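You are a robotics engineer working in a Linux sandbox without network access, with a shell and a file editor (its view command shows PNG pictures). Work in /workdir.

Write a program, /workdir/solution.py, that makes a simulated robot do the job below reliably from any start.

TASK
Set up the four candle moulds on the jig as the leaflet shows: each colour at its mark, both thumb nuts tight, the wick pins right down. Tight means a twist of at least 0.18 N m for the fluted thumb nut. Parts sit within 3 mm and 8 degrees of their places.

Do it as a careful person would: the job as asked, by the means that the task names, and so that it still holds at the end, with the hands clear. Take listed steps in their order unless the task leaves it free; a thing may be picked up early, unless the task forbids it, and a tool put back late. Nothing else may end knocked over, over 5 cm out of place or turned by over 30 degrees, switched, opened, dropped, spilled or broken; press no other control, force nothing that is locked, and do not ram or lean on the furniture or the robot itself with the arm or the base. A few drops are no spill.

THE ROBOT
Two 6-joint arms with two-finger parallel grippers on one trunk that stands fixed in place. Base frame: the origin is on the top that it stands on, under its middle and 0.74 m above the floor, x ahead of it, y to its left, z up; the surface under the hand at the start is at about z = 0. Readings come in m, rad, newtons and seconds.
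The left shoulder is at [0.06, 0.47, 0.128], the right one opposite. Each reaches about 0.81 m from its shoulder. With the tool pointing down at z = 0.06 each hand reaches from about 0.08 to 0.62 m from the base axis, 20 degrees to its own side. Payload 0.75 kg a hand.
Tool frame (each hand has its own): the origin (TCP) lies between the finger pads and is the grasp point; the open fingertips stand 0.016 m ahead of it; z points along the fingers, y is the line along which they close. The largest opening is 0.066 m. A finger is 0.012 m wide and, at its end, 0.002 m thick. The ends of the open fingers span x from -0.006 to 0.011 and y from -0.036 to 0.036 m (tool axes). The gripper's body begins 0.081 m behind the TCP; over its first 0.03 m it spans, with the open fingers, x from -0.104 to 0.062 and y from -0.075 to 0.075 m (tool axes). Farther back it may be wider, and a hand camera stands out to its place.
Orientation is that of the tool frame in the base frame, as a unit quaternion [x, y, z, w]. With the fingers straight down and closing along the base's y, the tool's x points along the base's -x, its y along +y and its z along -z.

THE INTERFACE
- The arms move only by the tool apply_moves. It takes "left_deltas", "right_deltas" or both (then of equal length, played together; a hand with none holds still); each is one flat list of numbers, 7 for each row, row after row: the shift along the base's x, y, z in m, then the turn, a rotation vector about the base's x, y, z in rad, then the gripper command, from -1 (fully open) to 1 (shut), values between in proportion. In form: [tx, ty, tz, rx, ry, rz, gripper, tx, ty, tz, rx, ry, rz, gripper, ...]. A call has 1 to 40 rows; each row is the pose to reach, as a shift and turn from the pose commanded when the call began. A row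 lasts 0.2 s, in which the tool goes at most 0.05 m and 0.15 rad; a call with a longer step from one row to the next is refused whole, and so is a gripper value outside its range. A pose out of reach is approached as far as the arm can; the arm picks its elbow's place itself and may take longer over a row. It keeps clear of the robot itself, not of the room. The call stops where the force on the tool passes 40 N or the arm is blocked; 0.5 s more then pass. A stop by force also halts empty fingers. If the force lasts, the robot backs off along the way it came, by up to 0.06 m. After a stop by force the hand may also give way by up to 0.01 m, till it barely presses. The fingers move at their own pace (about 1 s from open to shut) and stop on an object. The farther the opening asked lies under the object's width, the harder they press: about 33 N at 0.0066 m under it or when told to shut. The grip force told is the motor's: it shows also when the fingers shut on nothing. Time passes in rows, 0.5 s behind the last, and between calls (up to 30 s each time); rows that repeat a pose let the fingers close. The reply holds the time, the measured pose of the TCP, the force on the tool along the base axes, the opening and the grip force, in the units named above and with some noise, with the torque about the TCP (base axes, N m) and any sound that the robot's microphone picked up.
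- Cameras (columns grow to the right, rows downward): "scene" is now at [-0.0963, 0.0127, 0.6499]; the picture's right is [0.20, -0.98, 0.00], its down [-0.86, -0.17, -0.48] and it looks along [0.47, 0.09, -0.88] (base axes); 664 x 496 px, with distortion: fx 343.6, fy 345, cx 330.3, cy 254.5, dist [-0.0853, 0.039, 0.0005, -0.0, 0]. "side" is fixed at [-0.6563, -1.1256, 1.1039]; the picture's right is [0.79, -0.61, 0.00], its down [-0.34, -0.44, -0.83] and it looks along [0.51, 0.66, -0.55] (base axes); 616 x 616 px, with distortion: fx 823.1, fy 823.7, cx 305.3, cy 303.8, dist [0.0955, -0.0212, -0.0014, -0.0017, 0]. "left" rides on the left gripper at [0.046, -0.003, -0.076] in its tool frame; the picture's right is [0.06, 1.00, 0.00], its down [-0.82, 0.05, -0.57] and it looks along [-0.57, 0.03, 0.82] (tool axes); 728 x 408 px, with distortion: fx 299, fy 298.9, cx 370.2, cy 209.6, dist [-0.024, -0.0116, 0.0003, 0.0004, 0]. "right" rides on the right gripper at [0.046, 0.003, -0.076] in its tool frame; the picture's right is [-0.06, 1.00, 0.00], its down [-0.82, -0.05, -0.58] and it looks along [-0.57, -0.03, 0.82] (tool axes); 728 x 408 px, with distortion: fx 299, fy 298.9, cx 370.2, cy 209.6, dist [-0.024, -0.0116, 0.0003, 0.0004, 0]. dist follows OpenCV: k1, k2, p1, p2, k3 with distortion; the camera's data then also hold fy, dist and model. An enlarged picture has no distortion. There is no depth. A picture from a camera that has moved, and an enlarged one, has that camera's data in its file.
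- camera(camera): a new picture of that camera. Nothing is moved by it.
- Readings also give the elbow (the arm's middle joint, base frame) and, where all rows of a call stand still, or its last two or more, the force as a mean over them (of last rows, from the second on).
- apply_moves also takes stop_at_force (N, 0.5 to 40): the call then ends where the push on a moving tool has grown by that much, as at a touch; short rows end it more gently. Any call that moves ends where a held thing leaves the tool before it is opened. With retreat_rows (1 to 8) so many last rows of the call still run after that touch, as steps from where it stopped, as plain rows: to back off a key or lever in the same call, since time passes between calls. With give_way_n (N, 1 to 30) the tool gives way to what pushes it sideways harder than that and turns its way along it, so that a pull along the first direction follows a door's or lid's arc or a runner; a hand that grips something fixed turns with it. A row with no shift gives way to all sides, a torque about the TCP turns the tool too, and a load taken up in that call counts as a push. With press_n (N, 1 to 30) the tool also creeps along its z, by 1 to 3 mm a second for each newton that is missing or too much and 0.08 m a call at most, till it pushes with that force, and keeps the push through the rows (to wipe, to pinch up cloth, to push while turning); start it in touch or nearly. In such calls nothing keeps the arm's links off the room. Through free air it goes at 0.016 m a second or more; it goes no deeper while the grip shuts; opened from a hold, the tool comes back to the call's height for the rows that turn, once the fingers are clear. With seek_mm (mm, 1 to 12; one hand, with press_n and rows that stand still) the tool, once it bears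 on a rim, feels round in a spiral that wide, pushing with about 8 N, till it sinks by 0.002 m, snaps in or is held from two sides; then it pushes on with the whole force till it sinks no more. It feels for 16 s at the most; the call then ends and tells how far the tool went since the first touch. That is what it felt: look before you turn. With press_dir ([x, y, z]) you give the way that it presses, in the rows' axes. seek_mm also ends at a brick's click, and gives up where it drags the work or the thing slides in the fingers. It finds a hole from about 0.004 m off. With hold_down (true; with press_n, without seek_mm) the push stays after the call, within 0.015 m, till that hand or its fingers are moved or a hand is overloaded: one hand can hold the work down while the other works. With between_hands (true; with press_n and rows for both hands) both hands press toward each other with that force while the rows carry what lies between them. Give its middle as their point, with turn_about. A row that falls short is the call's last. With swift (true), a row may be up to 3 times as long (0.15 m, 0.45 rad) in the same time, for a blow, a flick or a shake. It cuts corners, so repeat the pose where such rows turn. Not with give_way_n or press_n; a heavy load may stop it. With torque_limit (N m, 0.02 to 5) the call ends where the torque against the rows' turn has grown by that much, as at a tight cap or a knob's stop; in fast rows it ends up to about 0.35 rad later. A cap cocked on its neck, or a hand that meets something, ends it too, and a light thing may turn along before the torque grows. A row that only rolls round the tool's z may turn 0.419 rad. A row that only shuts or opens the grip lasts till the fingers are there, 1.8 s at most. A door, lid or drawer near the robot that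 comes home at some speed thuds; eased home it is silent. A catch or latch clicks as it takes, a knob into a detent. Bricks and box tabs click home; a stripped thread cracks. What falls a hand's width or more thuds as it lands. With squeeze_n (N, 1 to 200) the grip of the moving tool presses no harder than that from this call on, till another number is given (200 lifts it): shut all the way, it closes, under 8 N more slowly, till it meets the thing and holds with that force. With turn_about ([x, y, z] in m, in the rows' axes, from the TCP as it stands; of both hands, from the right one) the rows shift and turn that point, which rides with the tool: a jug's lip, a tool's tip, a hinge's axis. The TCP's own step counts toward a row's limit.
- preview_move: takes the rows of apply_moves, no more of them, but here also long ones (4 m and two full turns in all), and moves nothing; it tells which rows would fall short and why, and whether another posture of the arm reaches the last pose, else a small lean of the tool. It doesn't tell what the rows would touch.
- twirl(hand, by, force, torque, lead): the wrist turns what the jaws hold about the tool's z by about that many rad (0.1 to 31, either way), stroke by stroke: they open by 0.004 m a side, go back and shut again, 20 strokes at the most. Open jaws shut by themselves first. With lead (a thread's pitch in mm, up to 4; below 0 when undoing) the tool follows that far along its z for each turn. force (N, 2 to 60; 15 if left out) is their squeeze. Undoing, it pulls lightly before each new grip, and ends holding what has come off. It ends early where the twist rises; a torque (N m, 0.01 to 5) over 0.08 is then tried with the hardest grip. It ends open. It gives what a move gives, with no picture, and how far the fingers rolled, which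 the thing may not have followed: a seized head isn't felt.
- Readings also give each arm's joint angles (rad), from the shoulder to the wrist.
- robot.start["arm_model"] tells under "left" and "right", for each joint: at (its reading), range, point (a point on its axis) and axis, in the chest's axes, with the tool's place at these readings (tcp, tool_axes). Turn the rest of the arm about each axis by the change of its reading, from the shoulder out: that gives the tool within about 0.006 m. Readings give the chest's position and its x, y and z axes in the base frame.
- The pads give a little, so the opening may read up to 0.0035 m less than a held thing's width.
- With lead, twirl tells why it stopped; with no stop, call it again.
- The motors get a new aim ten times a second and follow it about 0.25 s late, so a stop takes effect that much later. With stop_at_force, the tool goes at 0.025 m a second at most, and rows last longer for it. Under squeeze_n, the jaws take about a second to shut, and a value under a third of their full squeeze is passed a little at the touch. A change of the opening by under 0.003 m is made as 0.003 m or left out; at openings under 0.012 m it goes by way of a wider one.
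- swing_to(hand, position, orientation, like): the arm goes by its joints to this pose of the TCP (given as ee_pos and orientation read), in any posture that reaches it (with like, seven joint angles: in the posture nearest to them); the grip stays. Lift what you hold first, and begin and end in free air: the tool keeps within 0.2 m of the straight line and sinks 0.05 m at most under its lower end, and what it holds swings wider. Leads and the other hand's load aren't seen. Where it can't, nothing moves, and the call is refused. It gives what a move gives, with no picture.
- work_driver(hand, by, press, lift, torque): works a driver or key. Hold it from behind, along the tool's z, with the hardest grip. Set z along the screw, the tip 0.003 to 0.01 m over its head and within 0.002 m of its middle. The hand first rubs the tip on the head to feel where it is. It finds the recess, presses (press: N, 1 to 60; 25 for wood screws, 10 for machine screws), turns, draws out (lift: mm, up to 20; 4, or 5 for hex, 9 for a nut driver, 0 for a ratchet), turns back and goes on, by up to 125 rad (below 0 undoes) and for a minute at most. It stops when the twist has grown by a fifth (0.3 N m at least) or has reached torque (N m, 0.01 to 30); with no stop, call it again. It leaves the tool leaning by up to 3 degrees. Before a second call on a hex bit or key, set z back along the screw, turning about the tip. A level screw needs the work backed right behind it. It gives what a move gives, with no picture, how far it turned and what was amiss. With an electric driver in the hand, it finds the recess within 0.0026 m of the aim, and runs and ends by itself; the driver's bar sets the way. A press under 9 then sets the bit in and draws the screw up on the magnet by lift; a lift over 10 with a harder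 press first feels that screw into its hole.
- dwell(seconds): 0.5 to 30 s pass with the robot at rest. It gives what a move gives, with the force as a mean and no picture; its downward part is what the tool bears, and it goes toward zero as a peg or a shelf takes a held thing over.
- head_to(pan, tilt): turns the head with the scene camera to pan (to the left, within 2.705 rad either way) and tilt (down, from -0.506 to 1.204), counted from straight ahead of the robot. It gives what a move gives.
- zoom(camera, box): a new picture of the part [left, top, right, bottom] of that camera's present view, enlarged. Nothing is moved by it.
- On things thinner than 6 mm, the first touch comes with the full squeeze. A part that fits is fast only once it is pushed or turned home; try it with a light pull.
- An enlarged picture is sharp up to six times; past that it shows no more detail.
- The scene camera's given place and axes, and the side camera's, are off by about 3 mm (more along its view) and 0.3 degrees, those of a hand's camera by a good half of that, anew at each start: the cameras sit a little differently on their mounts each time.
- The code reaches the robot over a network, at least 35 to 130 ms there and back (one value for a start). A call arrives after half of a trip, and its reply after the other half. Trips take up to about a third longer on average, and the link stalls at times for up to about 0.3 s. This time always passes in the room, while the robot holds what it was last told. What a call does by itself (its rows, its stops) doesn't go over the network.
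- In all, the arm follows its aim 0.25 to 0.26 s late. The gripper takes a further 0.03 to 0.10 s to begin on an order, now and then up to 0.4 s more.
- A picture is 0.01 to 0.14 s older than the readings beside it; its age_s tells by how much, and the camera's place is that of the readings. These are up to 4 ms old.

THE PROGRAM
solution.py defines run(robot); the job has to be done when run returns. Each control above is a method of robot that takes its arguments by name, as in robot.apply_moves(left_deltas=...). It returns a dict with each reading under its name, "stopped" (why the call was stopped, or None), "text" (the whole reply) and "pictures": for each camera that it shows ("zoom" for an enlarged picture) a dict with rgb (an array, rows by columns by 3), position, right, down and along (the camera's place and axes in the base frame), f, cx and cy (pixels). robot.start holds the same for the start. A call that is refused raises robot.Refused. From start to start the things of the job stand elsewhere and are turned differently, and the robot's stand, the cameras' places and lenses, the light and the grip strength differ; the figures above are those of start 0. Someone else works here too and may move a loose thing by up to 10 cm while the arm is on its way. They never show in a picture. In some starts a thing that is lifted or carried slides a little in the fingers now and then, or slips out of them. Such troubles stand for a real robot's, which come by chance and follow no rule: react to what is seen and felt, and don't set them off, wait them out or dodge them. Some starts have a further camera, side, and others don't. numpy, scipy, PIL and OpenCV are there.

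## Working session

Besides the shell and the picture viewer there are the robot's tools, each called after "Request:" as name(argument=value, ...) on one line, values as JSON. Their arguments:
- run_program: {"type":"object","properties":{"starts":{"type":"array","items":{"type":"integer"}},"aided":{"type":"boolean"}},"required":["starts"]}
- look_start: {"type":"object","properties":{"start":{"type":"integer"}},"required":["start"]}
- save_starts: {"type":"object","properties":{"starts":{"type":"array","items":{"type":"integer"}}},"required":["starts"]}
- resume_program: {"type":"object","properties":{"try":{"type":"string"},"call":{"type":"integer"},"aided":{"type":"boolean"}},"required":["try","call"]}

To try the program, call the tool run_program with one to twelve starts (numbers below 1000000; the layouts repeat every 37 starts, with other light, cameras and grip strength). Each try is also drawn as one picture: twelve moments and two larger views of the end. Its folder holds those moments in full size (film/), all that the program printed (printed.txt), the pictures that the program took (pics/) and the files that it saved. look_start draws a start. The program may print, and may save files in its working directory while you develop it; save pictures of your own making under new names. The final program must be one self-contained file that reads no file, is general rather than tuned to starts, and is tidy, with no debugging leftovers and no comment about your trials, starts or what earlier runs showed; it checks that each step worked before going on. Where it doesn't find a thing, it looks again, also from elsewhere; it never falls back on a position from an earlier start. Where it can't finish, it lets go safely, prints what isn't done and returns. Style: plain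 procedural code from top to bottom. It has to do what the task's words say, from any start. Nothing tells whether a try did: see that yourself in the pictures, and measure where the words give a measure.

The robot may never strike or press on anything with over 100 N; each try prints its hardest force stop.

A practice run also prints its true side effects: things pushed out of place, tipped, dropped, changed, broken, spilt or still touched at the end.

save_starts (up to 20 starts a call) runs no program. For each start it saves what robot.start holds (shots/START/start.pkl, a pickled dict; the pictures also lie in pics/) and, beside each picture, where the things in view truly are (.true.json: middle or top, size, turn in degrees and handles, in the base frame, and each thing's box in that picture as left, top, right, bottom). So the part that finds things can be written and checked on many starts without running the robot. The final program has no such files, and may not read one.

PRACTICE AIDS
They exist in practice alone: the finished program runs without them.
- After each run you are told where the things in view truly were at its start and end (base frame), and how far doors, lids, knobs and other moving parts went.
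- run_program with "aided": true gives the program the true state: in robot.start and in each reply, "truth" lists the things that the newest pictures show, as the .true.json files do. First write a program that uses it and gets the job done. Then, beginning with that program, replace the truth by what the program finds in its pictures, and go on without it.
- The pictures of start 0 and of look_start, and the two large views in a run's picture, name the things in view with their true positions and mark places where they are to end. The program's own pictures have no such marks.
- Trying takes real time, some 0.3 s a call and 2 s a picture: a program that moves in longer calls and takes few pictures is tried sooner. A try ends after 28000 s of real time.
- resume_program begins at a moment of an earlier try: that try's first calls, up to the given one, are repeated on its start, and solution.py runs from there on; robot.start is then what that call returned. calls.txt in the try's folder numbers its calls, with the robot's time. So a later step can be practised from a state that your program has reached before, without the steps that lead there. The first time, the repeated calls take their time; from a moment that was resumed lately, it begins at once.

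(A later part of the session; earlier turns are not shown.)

```bash
cd /workdir; cat src/a_base.py src/b_model.py src/c_parts.py src/d_fit.py
```

```text
"""Sets up the four candle moulds on the jig in the leaflet's order: seals, tubes, caps, bars, nuts, wick pins.

Every part is found in the head camera, measured again in the hand camera before it is gripped, and steered
onto its place by fitting wire models of the jig and of the held part to the hand camera's pictures.
Lengths are in metres and angles in radians; a pose is a 4 x 4 matrix in the base frame.
"""
import functools
import itertools

import cv2
import numpy as np
from scipy.spatial import ConvexHull, cKDTree
from scipy.spatial.transform import Rotation

MM = 0.001
DEG = np.pi / 180


# ---------------------------------------------------------------- poses

def rot_z(a):
    return np.array([[np.cos(a), -np.sin(a), 0], [np.sin(a), np.cos(a), 0], [0, 0, 1.0]])


def rot_y(a):
    return np.array([[np.cos(a), 0, np.sin(a)], [0, 1.0, 0], [-np.sin(a), 0, np.cos(a)]])


def rot_of(vector):
    return cv2.Rodrigues(np.array(vector, float))[0]


def vec_of(R):
    return Rotation.from_matrix(R).as_rotvec()


def make_pose(p, R=None):
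    T = np.eye(4)
    T[:3, 3] = p
    if R is not None:
        T[:3, :3] = R
    return T


def inverse(T):
    return make_pose(-T[:3, :3].T @ T[:3, 3], T[:3, :3].T)


def carry(T, points):
    return np.asarray(points) @ T[:3, :3].T + T[:3, 3]


def shifted(T, d):
    return make_pose(T[:3, 3] + d, T[:3, :3])


def spun(T, a):
    """The pose turned about its own z."""
    return T @ make_pose([0, 0, 0], rot_z(a))


def nudged(T, x, pivot=None):
    """The pose turned by x[3:] about the pivot (its own origin if none is given) and shifted by x[:3]."""
    pivot = T[:3, 3] if pivot is None else pivot
    R = rot_of(x[3:])
    return make_pose(pivot + R @ (T[:3, 3] - pivot) + x[:3], R @ T[:3, :3])


def gap(A, B):
    """The shift and turn that take pose B to pose A."""
    return np.r_[A[:3, 3] - B[:3, 3], vec_of(A[:3, :3] @ B[:3, :3].T)]


def yaw_of(T):
    return np.arctan2(T[1, 0] - T[0, 1], T[0, 0] + T[1, 1])


def lean_of(T):
    return np.arccos(np.clip(T[2, 2], -1, 1))


def stands(T):
    return lean_of(T) < 8 * DEG


def wrap(a, period=2 * np.pi):
    return (a + period / 2) % period - period / 2


def length(v):
    return np.linalg.norm(v, axis=-1)


# ---------------------------------------------------------------- wire models (built in mm, kept in m)

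def new_model():
    return {"points": np.zeros((0, 3)), "tangents": np.zeros((0, 3)), "barrels": [], "solids": [], "black": False}


def add_line(model, a, b, count=None):
    a, b = np.array(a, float), np.array(b, float)
    count = count or max(2, int(length(b - a) / 2.17))
    s = (np.arange(count)[:, None] + 0.75) / (count + 0.5)
    model["points"] = np.vstack([model["points"], (a + s * (b - a)) * MM])
    model["tangents"] = np.vstack([model["tangents"], np.tile((b - a) / length(b - a), (count, 1))])


def corners(sides, half, z, at=(0, 0)):
    """Corners of a rectangle (half is a pair) or of a regular polygon that has a flat toward x."""
    if np.ndim(half):
        xy = np.array([[1, 1], [-1, 1], [-1, -1], [1, -1]]) * np.array(half, float)
    else:
        a = (np.arange(sides) + 0.5) * 2 * np.pi / sides
        xy = np.c_[np.cos(a), np.sin(a)] * half / np.cos(np.pi / sides)
    return np.c_[xy + at, np.full(len(xy), float(z))]


def add_rim(model, sides, half, z, at=(0, 0)):
    """A level outline; no sides means a circle."""
    if sides:
        c = corners(sides, half, z, at)
        for a, b in zip(c, np.roll(c, -1, 0)):
            add_line(model, a, b)
        return
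    count = 56 if half > 10.2 else 24
    a = np.arange(count) * 2 * np.pi / count
    ring = np.c_[at[0] + half * np.cos(a), at[1] + half * np.sin(a), np.full(count, z)]
    model["points"] = np.vstack([model["points"], ring * MM])
    model["tangents"] = np.vstack([model["tangents"], np.c_[-np.sin(a), np.cos(a), 0 * a]])


def add_flanks(model, sides, half, z0, z1, at=(0, 0)):
    """The upright edges of a prism, or the two outlines of a cylinder."""
    if not sides:
        model["barrels"].append(np.array([at[0], at[1], half, z0, z1]) * MM)
        return
    for a, b in zip(corners(sides, half, z0, at), corners(sides, half, z1, at)):
        add_line(model, a, b)


def walls(sides, half, at, grow):
    """The upright planes of a prism as rows (normal, offset), moved outward by grow."""
    count = sides or 24
    a = np.arange(count) * 2 * np.pi / count
    normals = np.c_[np.cos(a), np.sin(a), 0 * a]
    reach = np.tile(half, 2) if np.ndim(half) else half * (1 if sides or grow > 0 else np.cos(np.pi / count))
    return np.c_[normals, (reach + grow + normals[:, :2] @ at) * MM]


def add_solid(model, sides, half, z0, z1, at=(0, 0), bore=0, bore_sides=None):
    """A prism that hides what lies behind it."""
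    planes = np.vstack([walls(sides, half, at, -0.1), [0, 0, 1, (z1 - 0.1) * MM], [0, 0, -1, -(z0 + 0.1) * MM]])
    hole = walls(sides if bore_sides is None else bore_sides, bore, at, 0.1) if bore else None
    model["solids"].append((planes, hole))


def add_prism(model, sides, half, z0, z1, at=(0, 0), bore=0):
    add_solid(model, sides, half, z0, z1, at, bore)
    add_flanks(model, sides, half, z0, z1, at)
    for z in (z0, z1):
        add_rim(model, sides, half, z, at)
        if bore:
            add_rim(model, sides, bore, z, at)


def add_model(model, other, pose):
    """Joins another model to this one, at a pose that keeps it upright."""
    def moved(planes):
        normals = planes[:, :3] @ pose[:3, :3].T
        return np.c_[normals, planes[:, 3] + normals @ pose[:3, 3]]

    model["points"] = np.vstack([model["points"], carry(pose, other["points"])])
    model["tangents"] = np.vstack([model["tangents"], other["tangents"] @ pose[:3, :3].T])
    model["barrels"] += [np.r_[carry(pose, [x, y, 0])[:2], r, z0, z1] for x, y, r, z0, z1 in other["barrels"]]
    model["solids"] += [(moved(planes), None if hole is None else moved(hole)) for planes, hole in other["solids"]]


# ---------------------------------------------------------------- the kit (mm)

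COLOURS = ("pink", "teal", "yellow", "purple")
SIDES = dict(zip(COLOURS, (0, 4, 6, 8)))
BORE = dict(zip(COLOURS, (18.95, 16.0, 18.0, 18.5)))
STATION_Y = dict(zip(COLOURS, (128, 38, -38, -128)))
STUD_Y = (83, -83)
PLATE_TOP, SPIGOT_TOP, STUD_TOP = 16, 34, 130
SEAT_Z = {"seal": 16, "tube": 24, "cap": 87, "bar": 101, "nut": 111, "pin": 22}
HEIGHT = {"seal": 8, "tube": 70, "cap": 23, "bar": 10, "nut": 16, "pin": 108}
REVERSIBLE = ("seal", "tube", "bar")
RACK_TOP, RACK_PITCH, PIN_FOOT = 40, 40, 4.5


def jig_model():
    model = new_model()
    add_solid(model, 4, (43.5, 168.5), 0, PLATE_TOP)
    add_rim(model, 4, (44.4, 169.4), PLATE_TOP - 0.4)
    for colour in COLOURS:
        sides, half, at = SIDES[colour], BORE[colour] - 0.5, (0, STATION_Y[colour])
        spigot = new_model()
        add_prism(spigot, sides, half, PLATE_TOP, SPIGOT_TOP - 2)
        add_solid(spigot, sides, half - 2, PLATE_TOP, SPIGOT_TOP, bore=6.4)
        add_rim(spigot, sides, half - 2, SPIGOT_TOP)
        add_rim(spigot, sides, 6.4, SPIGOT_TOP)
        add_model(model, spigot, make_pose([0, at[1] * MM, 0], rot_z(90 * DEG)))
        add_rim(model, 4, (4, 15), PLATE_TOP + 0.2, (-38.1, at[1]))
    for y in STUD_Y:
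        add_solid(model, 0, 3.8, PLATE_TOP, STUD_TOP - 1, (0, y))
        add_flanks(model, 0, 3.8, PLATE_TOP, STUD_TOP - 1.5, (0, y))
        add_rim(model, 0, 3.6, STUD_TOP - 0.6, (0, y))
        add_rim(model, 0, 3.8, PLATE_TOP, (0, y))
    return model


def part_model(kind, colour=None):
    """A part with its origin in the middle of its foot."""
    model, sides, bore = new_model(), SIDES.get(colour), BORE.get(colour)
    if kind == "seal":
        add_prism(model, sides, bore + 7.9, 0.4, 7.6, bore=bore + 0.15)
    elif kind == "tube":
        add_prism(model, sides, bore + 3.3, 0.4, 69.6, bore=bore - 0.15)
    elif kind == "cap":
        add_solid(model, sides, bore + 4.9, 6.6, 13.6, bore=bore - 4.6)
        add_flanks(model, sides, bore + 4.9, 6.6, 13.6)
        for half, z in ((bore + 4.9, 6.6), (bore + 4.9, 13.6), (bore - 4.6, 13.6)):
            add_rim(model, sides, half, z)
        add_solid(model, sides, bore - 0.6, 0.4, 6.6, bore=bore - 4.6)
        for half in (bore - 0.8, bore - 4.6):
            add_rim(model, sides, half, 0.3)
        add_solid(model, 0, 6.2, 0, 22.4)
        add_flanks(model, 0, 6.25, 13.6, 22)
        add_rim(model, 0, 6.25, 22.5)
        add_rim(model, 0, 3.8, 22.9)
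    elif kind == "bar":
        add_prism(model, 4, (57.9, 10), 0.4, 9.9)
        for x, radius in ((-45, 6.85), (0, 4.4), (45, 6.85)):
            for z in (0.4, 9.9):
                add_rim(model, 0, radius, z, (x, 0))
    elif kind == "nut":
        add_prism(model, 12, 14.4, 5.8, 15.3)
        add_rim(model, 0, 4.2, 15.6)
        add_prism(model, 0, 8.8, 0.3, 5.8)
        add_rim(model, 0, 4.2, 0.2)
    else:
        model["black"] = True
        add_prism(model, 0, 8.8, 91, 106)
        add_rim(model, 0, 6.95, 108.2)
        add_solid(model, 0, 1.95, 2.5, 91)
        add_flanks(model, 0, 1.95, 2.5, 91)
        add_solid(model, 0, 1.2, 0.2, 2.5)
        add_rim(model, 0, 1.2, 0.2)
    return model


# ---------------------------------------------------------------- pictures and model fitting

def make_view(picture, pose=None):
    """A picture with its lens and its camera's pose, which is the one read unless another is given."""
    u, _, vt = np.linalg.svd(np.c_[picture["right"], picture["down"], picture["along"]])
    read = make_pose(picture["position"], u @ vt)
    return {"rgb": np.asarray(picture["rgb"], np.float32), "read": read, "pose": read if pose is None else pose,
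            "f": np.array([picture["f"], picture.get("fy", picture["f"])]),
            "centre": np.array([picture["cx"], picture["cy"]]),
            "dist": np.array(picture.get("dist", np.zeros(5)), float), "cache": {}}


def project(view, points):
    """Pixels of points of the base frame; those behind the camera land far outside the picture."""
    local = carry(inverse(view["pose"]), points)
    xy = local[..., :2] / np.maximum(local[..., 2:], 1e-4)
    x, y = xy[..., 0], xy[..., 1]
    r2 = np.minimum(x * x + y * y, 3.0)
    k1, k2, p1, p2 = view["dist"][:4]
    s = 1 + k1 * r2 + k2 * r2 * r2
    bent = np.stack([x * s + 2 * p1 * x * y + p2 * (r2 + 2 * x * x), y * s + p1 * (r2 + 2 * y * y) + 2 * p2 * x * y], -1)
    return bent * view["f"] + view["centre"]


def onto_level(view, pixels, z):
    """Where the rays through these pixels meet the level z."""
    K = np.array([[view["f"][0], 0, view["centre"][0]], [0, view["f"][1], view["centre"][1]], [0, 0, 1]])
    xy = cv2.undistortPoints(np.array(pixels, float).reshape(-1, 1, 2), K, view["dist"])[:, 0]
    rays = np.c_[xy, np.ones(len(xy))] @ view["pose"][:3, :3].T
    eye = view["pose"][:3, 3]
    return eye + rays * (z - eye[2]) / np.minimum(rays[:, 2:], -1e-3)


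def in_frame(view, pixels, margin=3):
    size = np.array(view["rgb"].shape[1::-1])
    return ((pixels > margin) & (pixels < size - 1 - margin)).all(-1)


def span_inside(planes, points, rays):
    """The stretch of each ray (0 at its point, 1 at the eye) that lies inside a convex body."""
    rate = rays @ planes[:, :3].T
    t = (planes[:, 3] - points @ planes[:, :3].T) / np.where(np.abs(rate) < 1e-12, 1e-12, rate)
    return np.where(rate < -1e-12, t, -9).max(1), np.where(rate >= -1e-12, t, 9).min(1)


def unhidden(eye, points, bodies):
    """Which points the eye sees past the bodies, each a (model, pose)."""
    seen = np.ones(len(points), bool)
    for model, pose in bodies:
        back = inverse(pose)
        for planes, hole in model["solids"]:
            index = np.flatnonzero(seen)
            local = carry(back, points[index])
            rays = carry(back, eye) - local
            first, last = span_inside(planes, local, rays)
            first = np.maximum(first, 0)
            blocked = (first < last) & (last < 1)
            if hole is not None and blocked.any():
                into, out = span_inside(hole, local, rays)
                blocked &= (into > first) | (out < last)
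            seen[index[blocked]] = False
    return seen


def outline(model, pose, eye):
    """Points and tangents of a model's edges in the base frame, with its cylinders' outlines as the eye sees them."""
    points, tangents = [model["points"]], [model["tangents"]]
    local = carry(inverse(pose), eye)
    for x, y, r, z0, z1 in model["barrels"]:
        toward = np.arctan2(local[1] - y, local[0] - x)
        spread = np.arccos(min(1, r / max(1e-6, np.hypot(local[0] - x, local[1] - y))))
        count = max(2, int((z1 - z0) / (2.17 * MM)))
        z = z0 + (z1 - z0) * (np.arange(count) + 0.75) / (count + 0.5)
        for a in (toward - spread, toward + spread):
            points.append(np.c_[np.full(count, x + r * np.cos(a)), np.full(count, y + r * np.sin(a)), z])
            tangents.append(np.tile([0, 0, 1.0], (count, 1)))
    return carry(pose, np.vstack(points)), np.vstack(tangents) @ pose[:3, :3].T


def showing(model, pose, eye):
    """The edges that make a step in a picture: of a black thing, only those that have no more of it behind them."""
    points, tangents = outline(model, pose, eye)
    shows = unhidden(eye, 2 * points - eye, [(model, pose)] if model["black"] else [])
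    return points[shows], tangents[shows]


def edges_in_view(view, bodies, others=()):
    """The visible edge points of the bodies: in space, in pixels, and their normals in the picture."""
    eye = view["pose"][:3, 3]
    points, tangents = map(np.vstack, zip(*(showing(model, pose, eye) for model, pose in bodies)))
    index = np.flatnonzero(in_frame(view, project(view, points)))
    index = index[unhidden(eye, points[index], list(bodies) + list(others))]
    points = points[index]
    pixels = project(view, points)
    along = project(view, points + 1e-4 * tangents[index]) - pixels
    along /= length(along)[:, None] + 1e-12
    return points, pixels, np.c_[-along[:, 1], along[:, 0]]


def smoothed(view, sigma):
    if sigma not in view["cache"]:
        view["cache"][sigma] = cv2.GaussianBlur(40 * np.log(view["rgb"] + 40), (0, 0), sigma)
    return view["cache"][sigma]


def sample(image, pixels):
    return cv2.remap(image, pixels.astype(np.float32), None, cv2.INTER_LINEAR, borderMode=cv2.BORDER_REPLICATE)


def edge_peaks(view, pixels, normals, reach):
    """Across each edge point, the places (px) and the strengths of the colour steps within reach."""
    offsets = np.arange(-np.ceil(reach) - 2, np.ceil(reach) + 2.5)
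    across = pixels[:, None] + offsets[None, :, None] * normals[:, None]
    along = np.c_[normals[:, 1], -normals[:, 0]][:, None]
    profile = sum(sample(smoothed(view, 0.8), across + k * along) for k in (-2, -1, 0, 1, 2)) / 5
    step = length(profile[:, 2:] - profile[:, :-2]) / 2
    a, b, c = step[:, :-2], step[:, 1:-1], step[:, 2:]
    peak = (b >= a) & (b > c)
    place = offsets[2:-2] + np.where(peak, 0.5 * (a - c) / np.minimum(a - 2 * b + c, -1e-6), 0)
    return place, np.where(peak, b * b / (b * b + 1.2 ** 2), 0)


def pixel_rates(view, points, normals, pivot):
    """How far each edge point moves along its normal (px) for each shift of its body and turn about the pivot."""
    here = project(view, points)
    rate = np.stack([((project(view, points + 1e-5 * e) - here) * normals).sum(1) for e in np.eye(3)], 1) / 1e-5
    return np.c_[rate, np.cross(points - pivot, rate)]


def fit_edges(views, bodies, spread, others=(), pivot=None, reaches=(8, 4, 2), expected=None):
    """Moves the bodies as one until their edges lie on the pictures' edges.

    spread gives how far they may be off (shift, then turn about the pivot) from where they are, or from where the
    motion expected puts them. Returns the motion, the share of edge points that found an edge, and the covariance.
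    """
    pivot = bodies[0][1][:3, 3] if pivot is None else pivot
    prior = np.diag(1 / np.square(spread)) if np.ndim(spread) == 1 else np.linalg.inv(spread)
    anchor = make_pose(pivot) if expected is None else expected @ make_pose(pivot)
    motion, share, weight = np.eye(4), 0.0, prior
    for reach in reaches:
        moved = [(model, motion @ pose) for model, pose in bodies]
        found = [edges_in_view(view, moved, others) for view in views]
        found = [(view,) + f for view, f in zip(views, found) if len(f[0]) > 3]
        if not found:
            return motion, 0.0, np.linalg.inv(prior)
        centre = carry(motion, pivot)
        J = np.vstack([pixel_rates(view, points, normals, centre) for view, points, _, normals in found])
        peaks = [edge_peaks(view, pixels, normals, reach) for view, _, pixels, normals in found]
        place, strength = np.vstack([p[0] for p in peaks]), np.vstack([p[1] for p in peaks])
        off, x = gap(motion @ make_pose(pivot), anchor), np.zeros(6)
        for width in np.geomspace(reach / 2, max(0.6, reach / 5), 6):
            fit = strength * np.exp(-0.5 * np.square((place - (J @ x)[:, None]) / width))
            w = fit.sum(1) / (fit.sum(1) + 0.25) / max(1.0, width) ** 2 / 4
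            aim = (fit * place).sum(1) / (fit.sum(1) + 1e-9)
            weight = J.T @ (J * w[:, None]) + prior
            x = np.linalg.solve(weight, J.T @ (w * aim) - prior @ off)
        share = np.mean(((np.abs(place - (J @ x)[:, None]) < 1.2) * strength).max(1) > 0.25)
        motion = nudged(motion, x, centre)
    return motion, share, np.linalg.inv(weight)


def evidence(view, body, others=()):
    """How much of a body's edges (px) lies on clear edges of the picture, less half of what does not."""
    _, pixels, normals = edges_in_view(view, [body], others)
    if len(pixels) < 4:
        return 0.0
    stretch = np.minimum(cKDTree(pixels).query(pixels, 2)[0][:, 1], 8)
    place, strength = edge_peaks(view, pixels, normals, 2)
    return float(stretch @ (1.5 * (np.exp(-0.5 * np.square(place / 1.2)) * strength).max(1) - 0.5))


def edge_energy(view, sigma, faint=False):
    """For each pixel, its colour gradient as a doubled-angle vector that saturates at clear edges, or at all above the grain."""
    if (sigma, faint) not in view["cache"]:
        image = smoothed(view, sigma)
        gx, gy = cv2.Sobel(image, -1, 1, 0, scale=sigma / 8), cv2.Sobel(image, -1, 0, 1, scale=sigma / 8)
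        xx, yy, xy = (gx * gx).sum(2), (gy * gy).sum(2), (gx * gy).sum(2)
        least = 15 * np.median(xx + yy) + 1e-3 if faint else 2.5 ** 2
        view["cache"][sigma, faint] = np.dstack([xx - yy, 2 * xy]) / (xx + yy + least)[..., None]
    return view["cache"][sigma, faint]


def doubled(normals):
    return np.stack([normals[..., 0] ** 2 - normals[..., 1] ** 2, 2 * normals[..., 0] * normals[..., 1]], -1).astype(np.float32)


def best_shift(view, pixels, normals, reach, sigma):
    """The shift in the picture (px, up to reach) that lays these edge points best on edges, and how well."""
    energy = np.pad(edge_energy(view, sigma), ((reach, reach), (reach, reach), (0, 0)))
    stride, size = max(1, int(sigma)), 2 * reach + 1
    score = np.zeros(energy[:size:stride, :size:stride, 0].shape, np.float32)
    for (u, v), d in zip(np.rint(pixels).astype(int), doubled(normals)):
        score += np.maximum(energy[v:v + size:stride, u:u + size:stride] @ d, 0)
    row, column = np.unravel_index(score.argmax(), score.shape)
    return np.array([column, row]) * stride - reach, score.max() / max(len(pixels), 20)
```

```bash
cd /workdir; cat src/e_arm.py src/f_hand.py
```

```text
# ---------------------------------------------------------------- the arms

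HANDS = ("left", "right")
SHOULDER = {"left": np.array([0.06, 0.47, 0.128]), "right": np.array([0.06, -0.47, 0.128])}
SIGNS = {"left": np.array([-1, 1, 1, -1, 1, -1]), "right": np.ones(6)}
UPPER_ARM, FOREARM, WRIST_TO_TCP, BEND = 0.30594, 0.300, 0.1997, 0.1974
LOWEST = np.array([-2.6, -1.7, 0.62, -2.6, 0.3, -2.98])
HIGHEST = np.array([2.6, 1.15, 2.72, 2.6, 2.15, 2.98])
SAG_AND_FRICTION = np.array([[0, 3.0], [-22.8, 17.6], [-5.6, 8.5], [0, 3.5], [0, 4.6], [0, 3.0]]) * 1e-3
SCATTER = np.array([2, 2.8, 4, 2, 3.3, 2.5]) * 1e-3
FULL_OPEN = 66 * MM
MAST = np.linspace([0, 0, 0.07], [-0.16, 0, 0.57], 26)
LOCAL_DOUBT = np.r_[[1.2 * MM] * 3, [0.25 * DEG] * 3]
ERROR_DOUBT = np.r_[[0.03] * 6, [5 * MM] * 3, [0.015] * 3, [0.7 * MM] * 3, [0.003] * 3, 0.05, 0.05, 0.1, 0.1, LOCAL_DOUBT]

cell = {}
arms = {}


class Trouble(Exception):
    """A step has gone wrong and has to be begun again."""


def attitude(heading, tilt=0.0, cant=0.0):
    """Fingers down, the hand camera looking toward the heading, the fingertips swung that way by the tilt and aside by the cant."""
    return rot_z(heading) @ rot_of([cant, 0, 0]) @ rot_y(-tilt) @ np.diag([-1.0, 1, -1])


def forward(hand, q):
    """The tool's pose at these joint angles, and its Jacobian."""
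    waist = rot_z(q[0])
    forearm = waist @ rot_y(q[1] + q[2])
    rolled = forearm @ rot_z(q[3])
    R = rolled @ rot_y(q[4]) @ rot_z(q[5])
    elbow = SHOULDER[hand] + waist @ rot_y(q[1] + BEND)[:, 2] * UPPER_ARM
    wrist = elbow + forearm[:, 2] * FOREARM
    p = wrist + R[:, 2] * WRIST_TO_TCP
    axes = np.array([[0, 0, 1.0], waist[:, 1], waist[:, 1], forearm[:, 2], rolled[:, 1], R[:, 2]])
    hinges = np.array([SHOULDER[hand], SHOULDER[hand], elbow, wrist, wrist, wrist])
    return make_pose(p, R), np.vstack([np.cross(axes, p - hinges).T, axes.T])


def backward(hand, T, roll=0.0):
    """The joint angles for a pose, with the wrist's roll nearest to the one given; out of reach the arm is straight."""
    w = T[:3, 3] - T[:3, 2] * WRIST_TO_TCP - SHOULDER[hand]
    waist = np.arctan2(w[1], w[0])
    bend = np.arccos(np.clip((w @ w - UPPER_ARM ** 2 - FOREARM ** 2) / (2 * UPPER_ARM * FOREARM), -1, 1))
    raised = np.arctan2(length(w[:2]), w[2]) - np.arctan2(FOREARM * np.sin(bend), UPPER_ARM + FOREARM * np.cos(bend))
    M = (rot_z(waist) @ rot_y(raised + bend)).T @ T[:3, :3]
    return np.array([waist, raised - BEND, bend + BEND, np.arctan2(M[1, 2], M[0, 2]), np.arccos(np.clip(M[2, 2], -1, 1)),
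                     roll + wrap(np.arctan2(M[2, 1], -M[2, 0]) - roll)])


def margin_of(q):
    return min((q - LOWEST).min(), (HIGHEST - q).min())


def about(offset):
    """Takes a shift and turn about one point to the same motion about a point that lies offset from it."""
    M = np.eye(6)
    M[:3, 3:] = np.cross(offset, np.eye(3))
    return M


def error_basis(hand, q):
    """How the true tool pose follows from joint offsets, the arm's mount, the tool's mount, sag and a local rest."""
    T, J = forward(hand, q)
    out = length((T[:3, 3] - 0.15 * T[:3, 2] - SHOULDER[hand])[:2])
    sag = np.c_[J[:, 1] * (out - 0.45), J[:, 2] * (np.sin(q[1] + q[2]) - 1), J[:, 3] * J[2, 3], J[:, 4] * J[2, 4]]
    return np.hstack([J, about(T[:3, 3] - SHOULDER[hand]), np.kron(np.eye(2), T[:3, :3]), sag, np.eye(6)])


def tool_pose(hand, q=None):
    """Where the tool truly is at these joint readings, as far as the pictures have told."""
    q, error = arms[hand]["q"] if q is None else q, arms[hand]["error"]
    return nudged(forward(hand, q + error[:6])[0], error_basis(hand, q)[:, 6:] @ error[6:])


def joints_for(hand, T, roll=0.0):
    """The joint readings at which the tool truly has this pose."""
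    error = arms[hand]["error"]
    q = backward(hand, T, roll)
    for _ in range(2):
        q = backward(hand, nudged(T, -error_basis(hand, q)[:, 6:] @ error[6:]), roll) - error[:6]
    return q


def take_readings(reply):
    for hand, arm in arms.items():
        q = np.array(reply[hand + "_joint angles"])[[0, 1, 3, 4, 5, 6]] * SIGNS[hand]
        T, J = forward(hand, q)
        read = make_pose(reply[hand + "_ee_pos"], Rotation.from_quat(reply[hand + "_orientation"]).as_matrix())
        weighed = J.T / np.square([0.1 * MM] * 3 + [0.0007] * 3)
        arm["q"] = q + np.linalg.solve(weighed @ J + np.eye(6) / 0.0006 ** 2, weighed @ gap(read, T))
        arm["width"], arm["squeeze"] = reply[hand + "_width"], reply[hand + "_grip_force"]
        arm["twist"] = -read[:3, 2] @ reply[hand + "_torque"]
    return reply


def set_up_arms(start):
    for hand in HANDS:
        arms[hand] = {"error": np.zeros(len(ERROR_DOUBT)), "doubt": np.diag(ERROR_DOUBT ** 2), "opening": FULL_OPEN,
                      "lag": np.zeros((6, 2)), "lag doubt": np.array([np.diag([0.7, 0.4]) * s * s for s in SCATTER]),
                      "holds": None, "in step": False, "knows jig": False}
    take_readings(start)
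    for hand, arm in arms.items():
        arm["command"], arm["looked at"] = arm["q"].copy(), arm["q"].copy()
        arm["eye"] = inverse(forward(hand, arm["q"])[0]) @ make_view(start["pictures"][hand])["read"]


def lag_at(hand, q):
    """For each joint, how far its command must be ahead for the weight, and for friction either way."""
    out = UPPER_ARM * np.sin(q[1] + BEND) + FOREARM * np.sin(q[1] + q[2])
    return SAG_AND_FRICTION + arms[hand]["lag"] + np.outer(np.eye(6)[1], [-0.056, 0.038]) * (out - 0.45)


def lose_command(hand):
    """After a call that ends where it likes, the command is taken to lie where the arm has come to rest."""
    arms[hand]["command"], arms[hand]["in step"] = arms[hand]["q"].copy(), False


def regain_command(hand):
    """In free air, an absolute move to about where the tool is makes its commanded pose known again."""
    arm = arms[hand]
    command = np.clip(arm["q"] + lag_at(hand, arm["q"]) @ [1, 0], LOWEST, HIGHEST)
    T, like = forward(hand, command)[0], np.insert(arm["q"] * SIGNS[hand], 2, 0)
    try:
        take_readings(cell["robot"].swing_to(hand=hand, position=T[:3, 3].tolist(), like=like.tolist(),
                                             orientation=Rotation.from_matrix(T[:3, :3]).as_quat().tolist()))
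        arm["command"], arm["in step"] = command, True
    except cell["robot"].Refused:
        pass


def strays(hand, q, shift, turn):
    """Whether the tool is farther than by a shift or a turn from where these joint angles would have it."""
    off = gap(forward(hand, q)[0], forward(hand, arms[hand]["q"])[0])
    return length(off[:3]) > shift or length(off[3:]) > turn


def send(hand, commands, turn=0.13, **options):
    """Plays joint commands, in as many rows and calls as they need; a row turns by no more than turn."""
    arm, rows, last = arms[hand], [], arms[hand]["command"]
    for command in commands:
        steps = np.array([forward(hand, q)[1] @ (command - last) for q in np.linspace(last, command, 3)])
        count = max(length(steps[:, :3]).max() / 0.044, length(steps[:, 3:]).max() / turn, np.abs(command - last).max() / turn)
        rows += list(np.linspace(last, command, int(count) + 2)[1:])
        last = command
    grip = float(np.clip(1 - 2 * arm["opening"] / FULL_OPEN, -1, 1))
    while rows:
        count = 40 if np.abs(np.array(rows[:40]) - arm["command"]).sum(1).max() < 2.8 else 16
        part, rows = rows[:count], rows[count:]
        start = forward(hand, arm["command"])[0]
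        deltas = [float(v) for q in part for v in np.r_[gap(forward(hand, q)[0], start), grip]]
        reply = take_readings(cell["robot"].apply_moves(**{hand + "_deltas": deltas}, **options))
        arm["command"] = part[-1]
        if reply["stopped"] or strays(hand, part[-1] - lag_at(hand, part[-1])[:, 0], 50 * MM, 20 * DEG):
            lose_command(hand)
            raise Trouble(f"the {hand} arm was stopped: {reply['stopped'] or 'it does not follow'}")


def drive(hand, path, free=True):
    """Leads the joints through these readings; each command is ahead by what weight and friction hold back.

    Moves through free air teach how much that is, or show that the arm is out of step with its command.
    """
    arm, commands = arms[hand], []
    last, way, run = arm["q"], np.zeros(6), np.zeros(6)
    for q in path:
        moves = np.abs(q - last) > np.where(way * (q - last) > 0, 0, 0.001)
        turned = moves & (np.sign(q - last) != way)
        run = np.where(turned, 0, run) + moves * np.abs(q - last)
        way, last = np.where(moves, np.sign(q - last), way), np.where(moves, q, last)
        commands.append(last + (lag_at(hand, last) * np.c_[np.ones(6), way]).sum(1))
    send(hand, commands)
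    if free and strays(hand, last, 11 * MM, 2.5 * DEG):
        arm["in step"], arm["lag"] = False, arm["lag"] / 2
    if free and arm["in step"]:
        for j in np.flatnonzero(run > 0.006):
            H, P = np.array([1, way[j]]), arm["lag doubt"][j] + np.diag([0.02, 0.004]) * SCATTER[j] ** 2
            gain = P @ H / (H @ P @ H + SCATTER[j] ** 2)
            arm["lag"][j] += gain * np.clip(last[j] - arm["q"][j], -3 * SCATTER[j], 3 * SCATTER[j])
            arm["lag doubt"][j] = P - np.outer(gain, H @ P)


def relax(hand):
    """Takes the push off the tool where it stands."""
    drive(hand, [arms[hand]["q"]], free=False)


def set_fingers(hand, opening, **options):
    relax(hand)
    arms[hand]["opening"] = float(np.clip(opening, 0, FULL_OPEN))
    send(hand, [arms[hand]["command"]], **options)


def glide(hand, goal, step=0.02, free=True):
    """Moves the tool along a straight line, by about step metres a row."""
    start, path = tool_pose(hand), [arms[hand]["q"]]
    way = gap(goal, start)
    for s in np.linspace(0, 1, int(max(length(way[:3]) / step, length(way[3:]) / 0.12)) + 2)[1:]:
        path.append(joints_for(hand, nudged(start, s * way), path[-1][5]))
    if margin_of(path[-1]) < -0.06:
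        raise Trouble(f"the {hand} arm does not reach that far")
    drive(hand, path[1:], free=free)


def eased(hand, T, roll=0.0):
    """The joints for a pose in passing; where the arm does not reach it, the tool leans outward until it does."""
    out = T[:3, 3] - SHOULDER[hand]
    axis = np.array([out[1], -out[0], 0]) / length(out[:2])
    for lean in np.arange(0, 60, 2) * DEG:
        q = joints_for(hand, nudged(T, np.r_[0, 0, 0, lean * axis]), roll)
        if q[2] > LOWEST[2] and q[4] < HIGHEST[4]:
            break
    return q


def along_line(hand, start, end, roll):
    """The joints along a straight way on which the tool does not turn."""
    way = end[:3, 3] - start[:3, 3]
    return [eased(hand, shifted(start, s * way), roll) for s in np.linspace(0, 1, int(length(way) / 0.03) + 2)]


def lift(hand, rise):
    """Takes the tool straight up from what it may be touching."""
    tool = tool_pose(hand)
    drive(hand, along_line(hand, tool, shifted(tool, [0, 0, rise]), arms[hand]["q"][5])[1:], free=False)


def raised(T, height):
    """The pose taken up to a height, and further if the back of a tilted hand hangs lower than its fingertips."""
    overhang = max(0.112 * T[2, 0] + 0.108 * T[2, 2], 0)
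    return shifted(T, [0, 0, max(height + overhang - T[2, 3], 0)])


def roomy(T):
    """The pose moved away from tall things until the hand can turn freely."""
    tall = np.vstack([cell.get("big things", np.zeros((0, 3))), MAST + [0.03, 0.02, 0], MAST + [0.03, -0.02, 0]])
    tall = tall[tall[:, 2] > 0.2, :2]
    for _ in range(3):
        away = T[:2, 3] - tall[length(T[:2, 3] - tall).argmin()]
        T = shifted(T, np.r_[away * max(0.145 / length(away) - 1, 0), 0])
    return T


def way_out(hand, T, roll, height):
    """The joints along the way from a pose straight up to a height, and on to where the hand can turn."""
    top = raised(T, height)
    return along_line(hand, T, top, roll) + along_line(hand, top, roomy(top), roll)[1:]


def travel(hand, goal, height):
    """Takes the tool up to a height, across, and down to the goal."""
    for _ in range(2):
        up = way_out(hand, tool_pose(hand), arms[hand]["q"][5], height)
        if not arms[hand]["in step"]:
            drive(hand, up[1:], free=False)
            regain_command(hand)
            up = up[-1:] * 2
        down = way_out(hand, goal, joints_for(hand, goal)[5], height)[::-1]
        across = np.linspace(up[-1], down[0], int(np.abs(down[0] - up[-1]).max() / 0.1) + 2)[1:-1]
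        across = [eased(hand, roomy(raised(tool_pose(hand, q), height)), q[5]) for q in across]
        drive(hand, up[1:] + up[-1:] + across + down[:1] + down)
        if not strays(hand, down[-1], 11 * MM, 2.5 * DEG):
            return
    raise Trouble(f"the {hand} arm does not get to where it is sent")


def park(hand):
    """Takes the hand out to its own side, clear of the work and of the head camera's view."""
    goal = make_pose(SHOULDER[hand] + [0.21, 0, 0.172], attitude(0))
    if length(tool_pose(hand)[:3, 3] - goal[:3, 3]) > 0.04:
        travel(hand, goal, 0.2)


# ---------------------------------------------------------------- the hands and their cameras

TIP = 16 * MM


def add_hull(model, points):
    planes = np.unique(np.round(ConvexHull(np.array(points) * MM).equations, 6), axis=0)
    model["solids"].append((planes * [1, 1, 1, -1], None))
    model["corners"] += [np.array(p) * MM for p in points if p[2] < 0]


@functools.cache
def hand_model(opening):
    """The gripper in the tool frame (opening in mm): its bulk, and the edges of the fingers that its camera sees."""
    model, half = dict(new_model(), corners=[]), opening / 2
    for s in (-1, 1):
        add_line(model, (8.2, s * (half + 2.6), 15.9), (15.6, s * (half + 17.3), -20))
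        add_line(model, (8.2, s * (half + 0.1), 15.9), (-1.5, s * (half + 0.1), 15.9))
        add_line(model, (-1.5, s * (half + 0.1), 15.9), (-19, s * (half + 4.8), -35))
        add_hull(model, [(x, s * (half + y), z) for xs, ys, z in (
            ((-4, 9), (-0.4, 3), 16.5), ((-14, 17), (2, 19), -20), ((-27, 28), (4, 28), -54), ((-25, 25), (2, 28), -81))
            for x in xs for y in ys])
    for xs, ys, zs in (((-27, 23), (-76, 76), (-112, -80)), ((20, 60), (-11, 11), (-98, -79)),
                       ((-112, -58), (-23, 23), (-145, -92)), ((-60, 30), (-30, 30), (-230, -108))):
        add_hull(model, [(x, y, z) for x in xs for y in ys for z in zs])
    return model


def hand_body(hand, pose=None):
    return hand_model(round(arms[hand]["width"] / MM)), tool_pose(hand) if pose is None else pose


def snap(hand):
    """A picture of the hand's camera, placed by what is known of the arm."""
    view = make_view(cell["robot"].camera(camera=hand)["pictures"][hand])
    view["pose"] = tool_pose(hand) @ arms[hand]["eye"]
    return view


def find_fingers(hand, views):
    """Finds how the camera sits on the hand, from where it sees the open fingers."""
    fingers, eye = dict(hand_model(66), solids=[]), arms[hand]["eye"]
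    brightest = np.max([view["rgb"].max(2) for view in views], 0)
    view = dict(views[0], pose=eye, cache={}, rgb=np.repeat(np.clip(brightest, 30, 160)[..., None], 3, 2))
    motion, share, _ = fit_edges([view], [(fingers, np.eye(4))], [2 * MM] * 3 + [0.003] * 3, pivot=eye[:3, 3],
                                 reaches=(24, 16, 8, 4, 2))
    if share > 0.6:
        arms[hand]["eye"] = inverse(motion) @ eye
    return share > 0.6


def arm_doubt(hand):
    """The covariance of the tool's pose; what was learnt locally fades as the arm moves on."""
    arm = arms[hand]
    keep = np.exp(-length((arm["q"] - arm["looked at"]) * [1, 1, 1, 0.5, 0.5, 0.3]) / 0.4 - 0.02)
    scale = np.r_[np.ones(len(ERROR_DOUBT) - 6), [keep] * 6]
    arm["doubt"] = arm["doubt"] * np.outer(scale, scale) + np.diag(ERROR_DOUBT ** 2 * (1 - scale ** 2))
    arm["error"], arm["looked at"] = arm["error"] * scale, arm["q"].copy()
    B = error_basis(hand, arm["q"])
    return B @ arm["doubt"] @ B.T


def learn_pose(hand, motion, prior, cov):
    """Takes in a fit that had to move the room by this motion: in truth the tool is off by its inverse."""
    arm, B = arms[hand], error_basis(hand, arms[hand]["q"])
    before = tool_pose(hand)
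    gain = arm["doubt"] @ B.T @ np.linalg.inv(prior)
    step = gain @ gap(inverse(motion) @ before, before)
    arm["error"] = arm["error"] + step
    arm["doubt"] = arm["doubt"] - gain @ (prior - cov) @ gain.T
    arm["error"][-6:] += gap(nudged(before, B @ step), tool_pose(hand))


def turned_onto(view, bodies, others, reach, rolls):
    """The motion about the camera that lays the bodies' edges best on the picture's, by search."""
    eye, axes, best = view["pose"][:3, 3], view["pose"][:3, :3], (-1, np.eye(4))
    for roll in rolls:
        motion = nudged(np.eye(4), np.r_[0, 0, 0, roll * axes[:, 2]], eye)
        _, pixels, normals = edges_in_view(view, [(model, motion @ pose) for model, pose in bodies], others)
        if len(pixels) > 20:
            shift, score = best_shift(view, pixels, normals, reach, 2.0)
            a, b = (axes @ np.r_[(pixels.mean(0) + s - view["centre"]) / view["f"], 1] for s in (0, shift))
            if score > best[0]:
                best = score, nudged(motion, np.r_[0, 0, 0, np.cross(a / length(a), b / length(b))], eye)
    return best[1]


def take_bearings(hand, view, bodies, others):
    """Corrects what is known of the arm from things of known place in its picture; tells how well they fitted."""
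    prior, tool = arm_doubt(hand), tool_pose(hand)
    view["pose"] = tool @ arms[hand]["eye"]
    others = others + [hand_body(hand)]
    rough = np.sqrt(np.trace(prior[3:, 3:])) > 1.5 * DEG
    best = (0, None, None)
    for reach in (44,) if rough else (0, 20):
        guess = turned_onto(view, bodies, others, reach, np.arange(-6, 7, 2) * DEG * rough if rough else [0]) if reach else np.eye(4)
        motion, share, cov = fit_edges([view], [(model, guess @ pose) for model, pose in bodies], prior, others, tool[:3, 3],
                                       (16, 12, 8, 6, 4, 2, 2) if rough else (8, 6, 4, 2, 2), inverse(guess))
        best = max(best, (share, motion @ guess, cov), key=lambda fit: fit[0])
        if share > 0.6:
            break
    if best[0] > 0.45:
        learn_pose(hand, best[1], prior, best[2])
        view["pose"] = tool_pose(hand) @ arms[hand]["eye"]
    return best[0]
```

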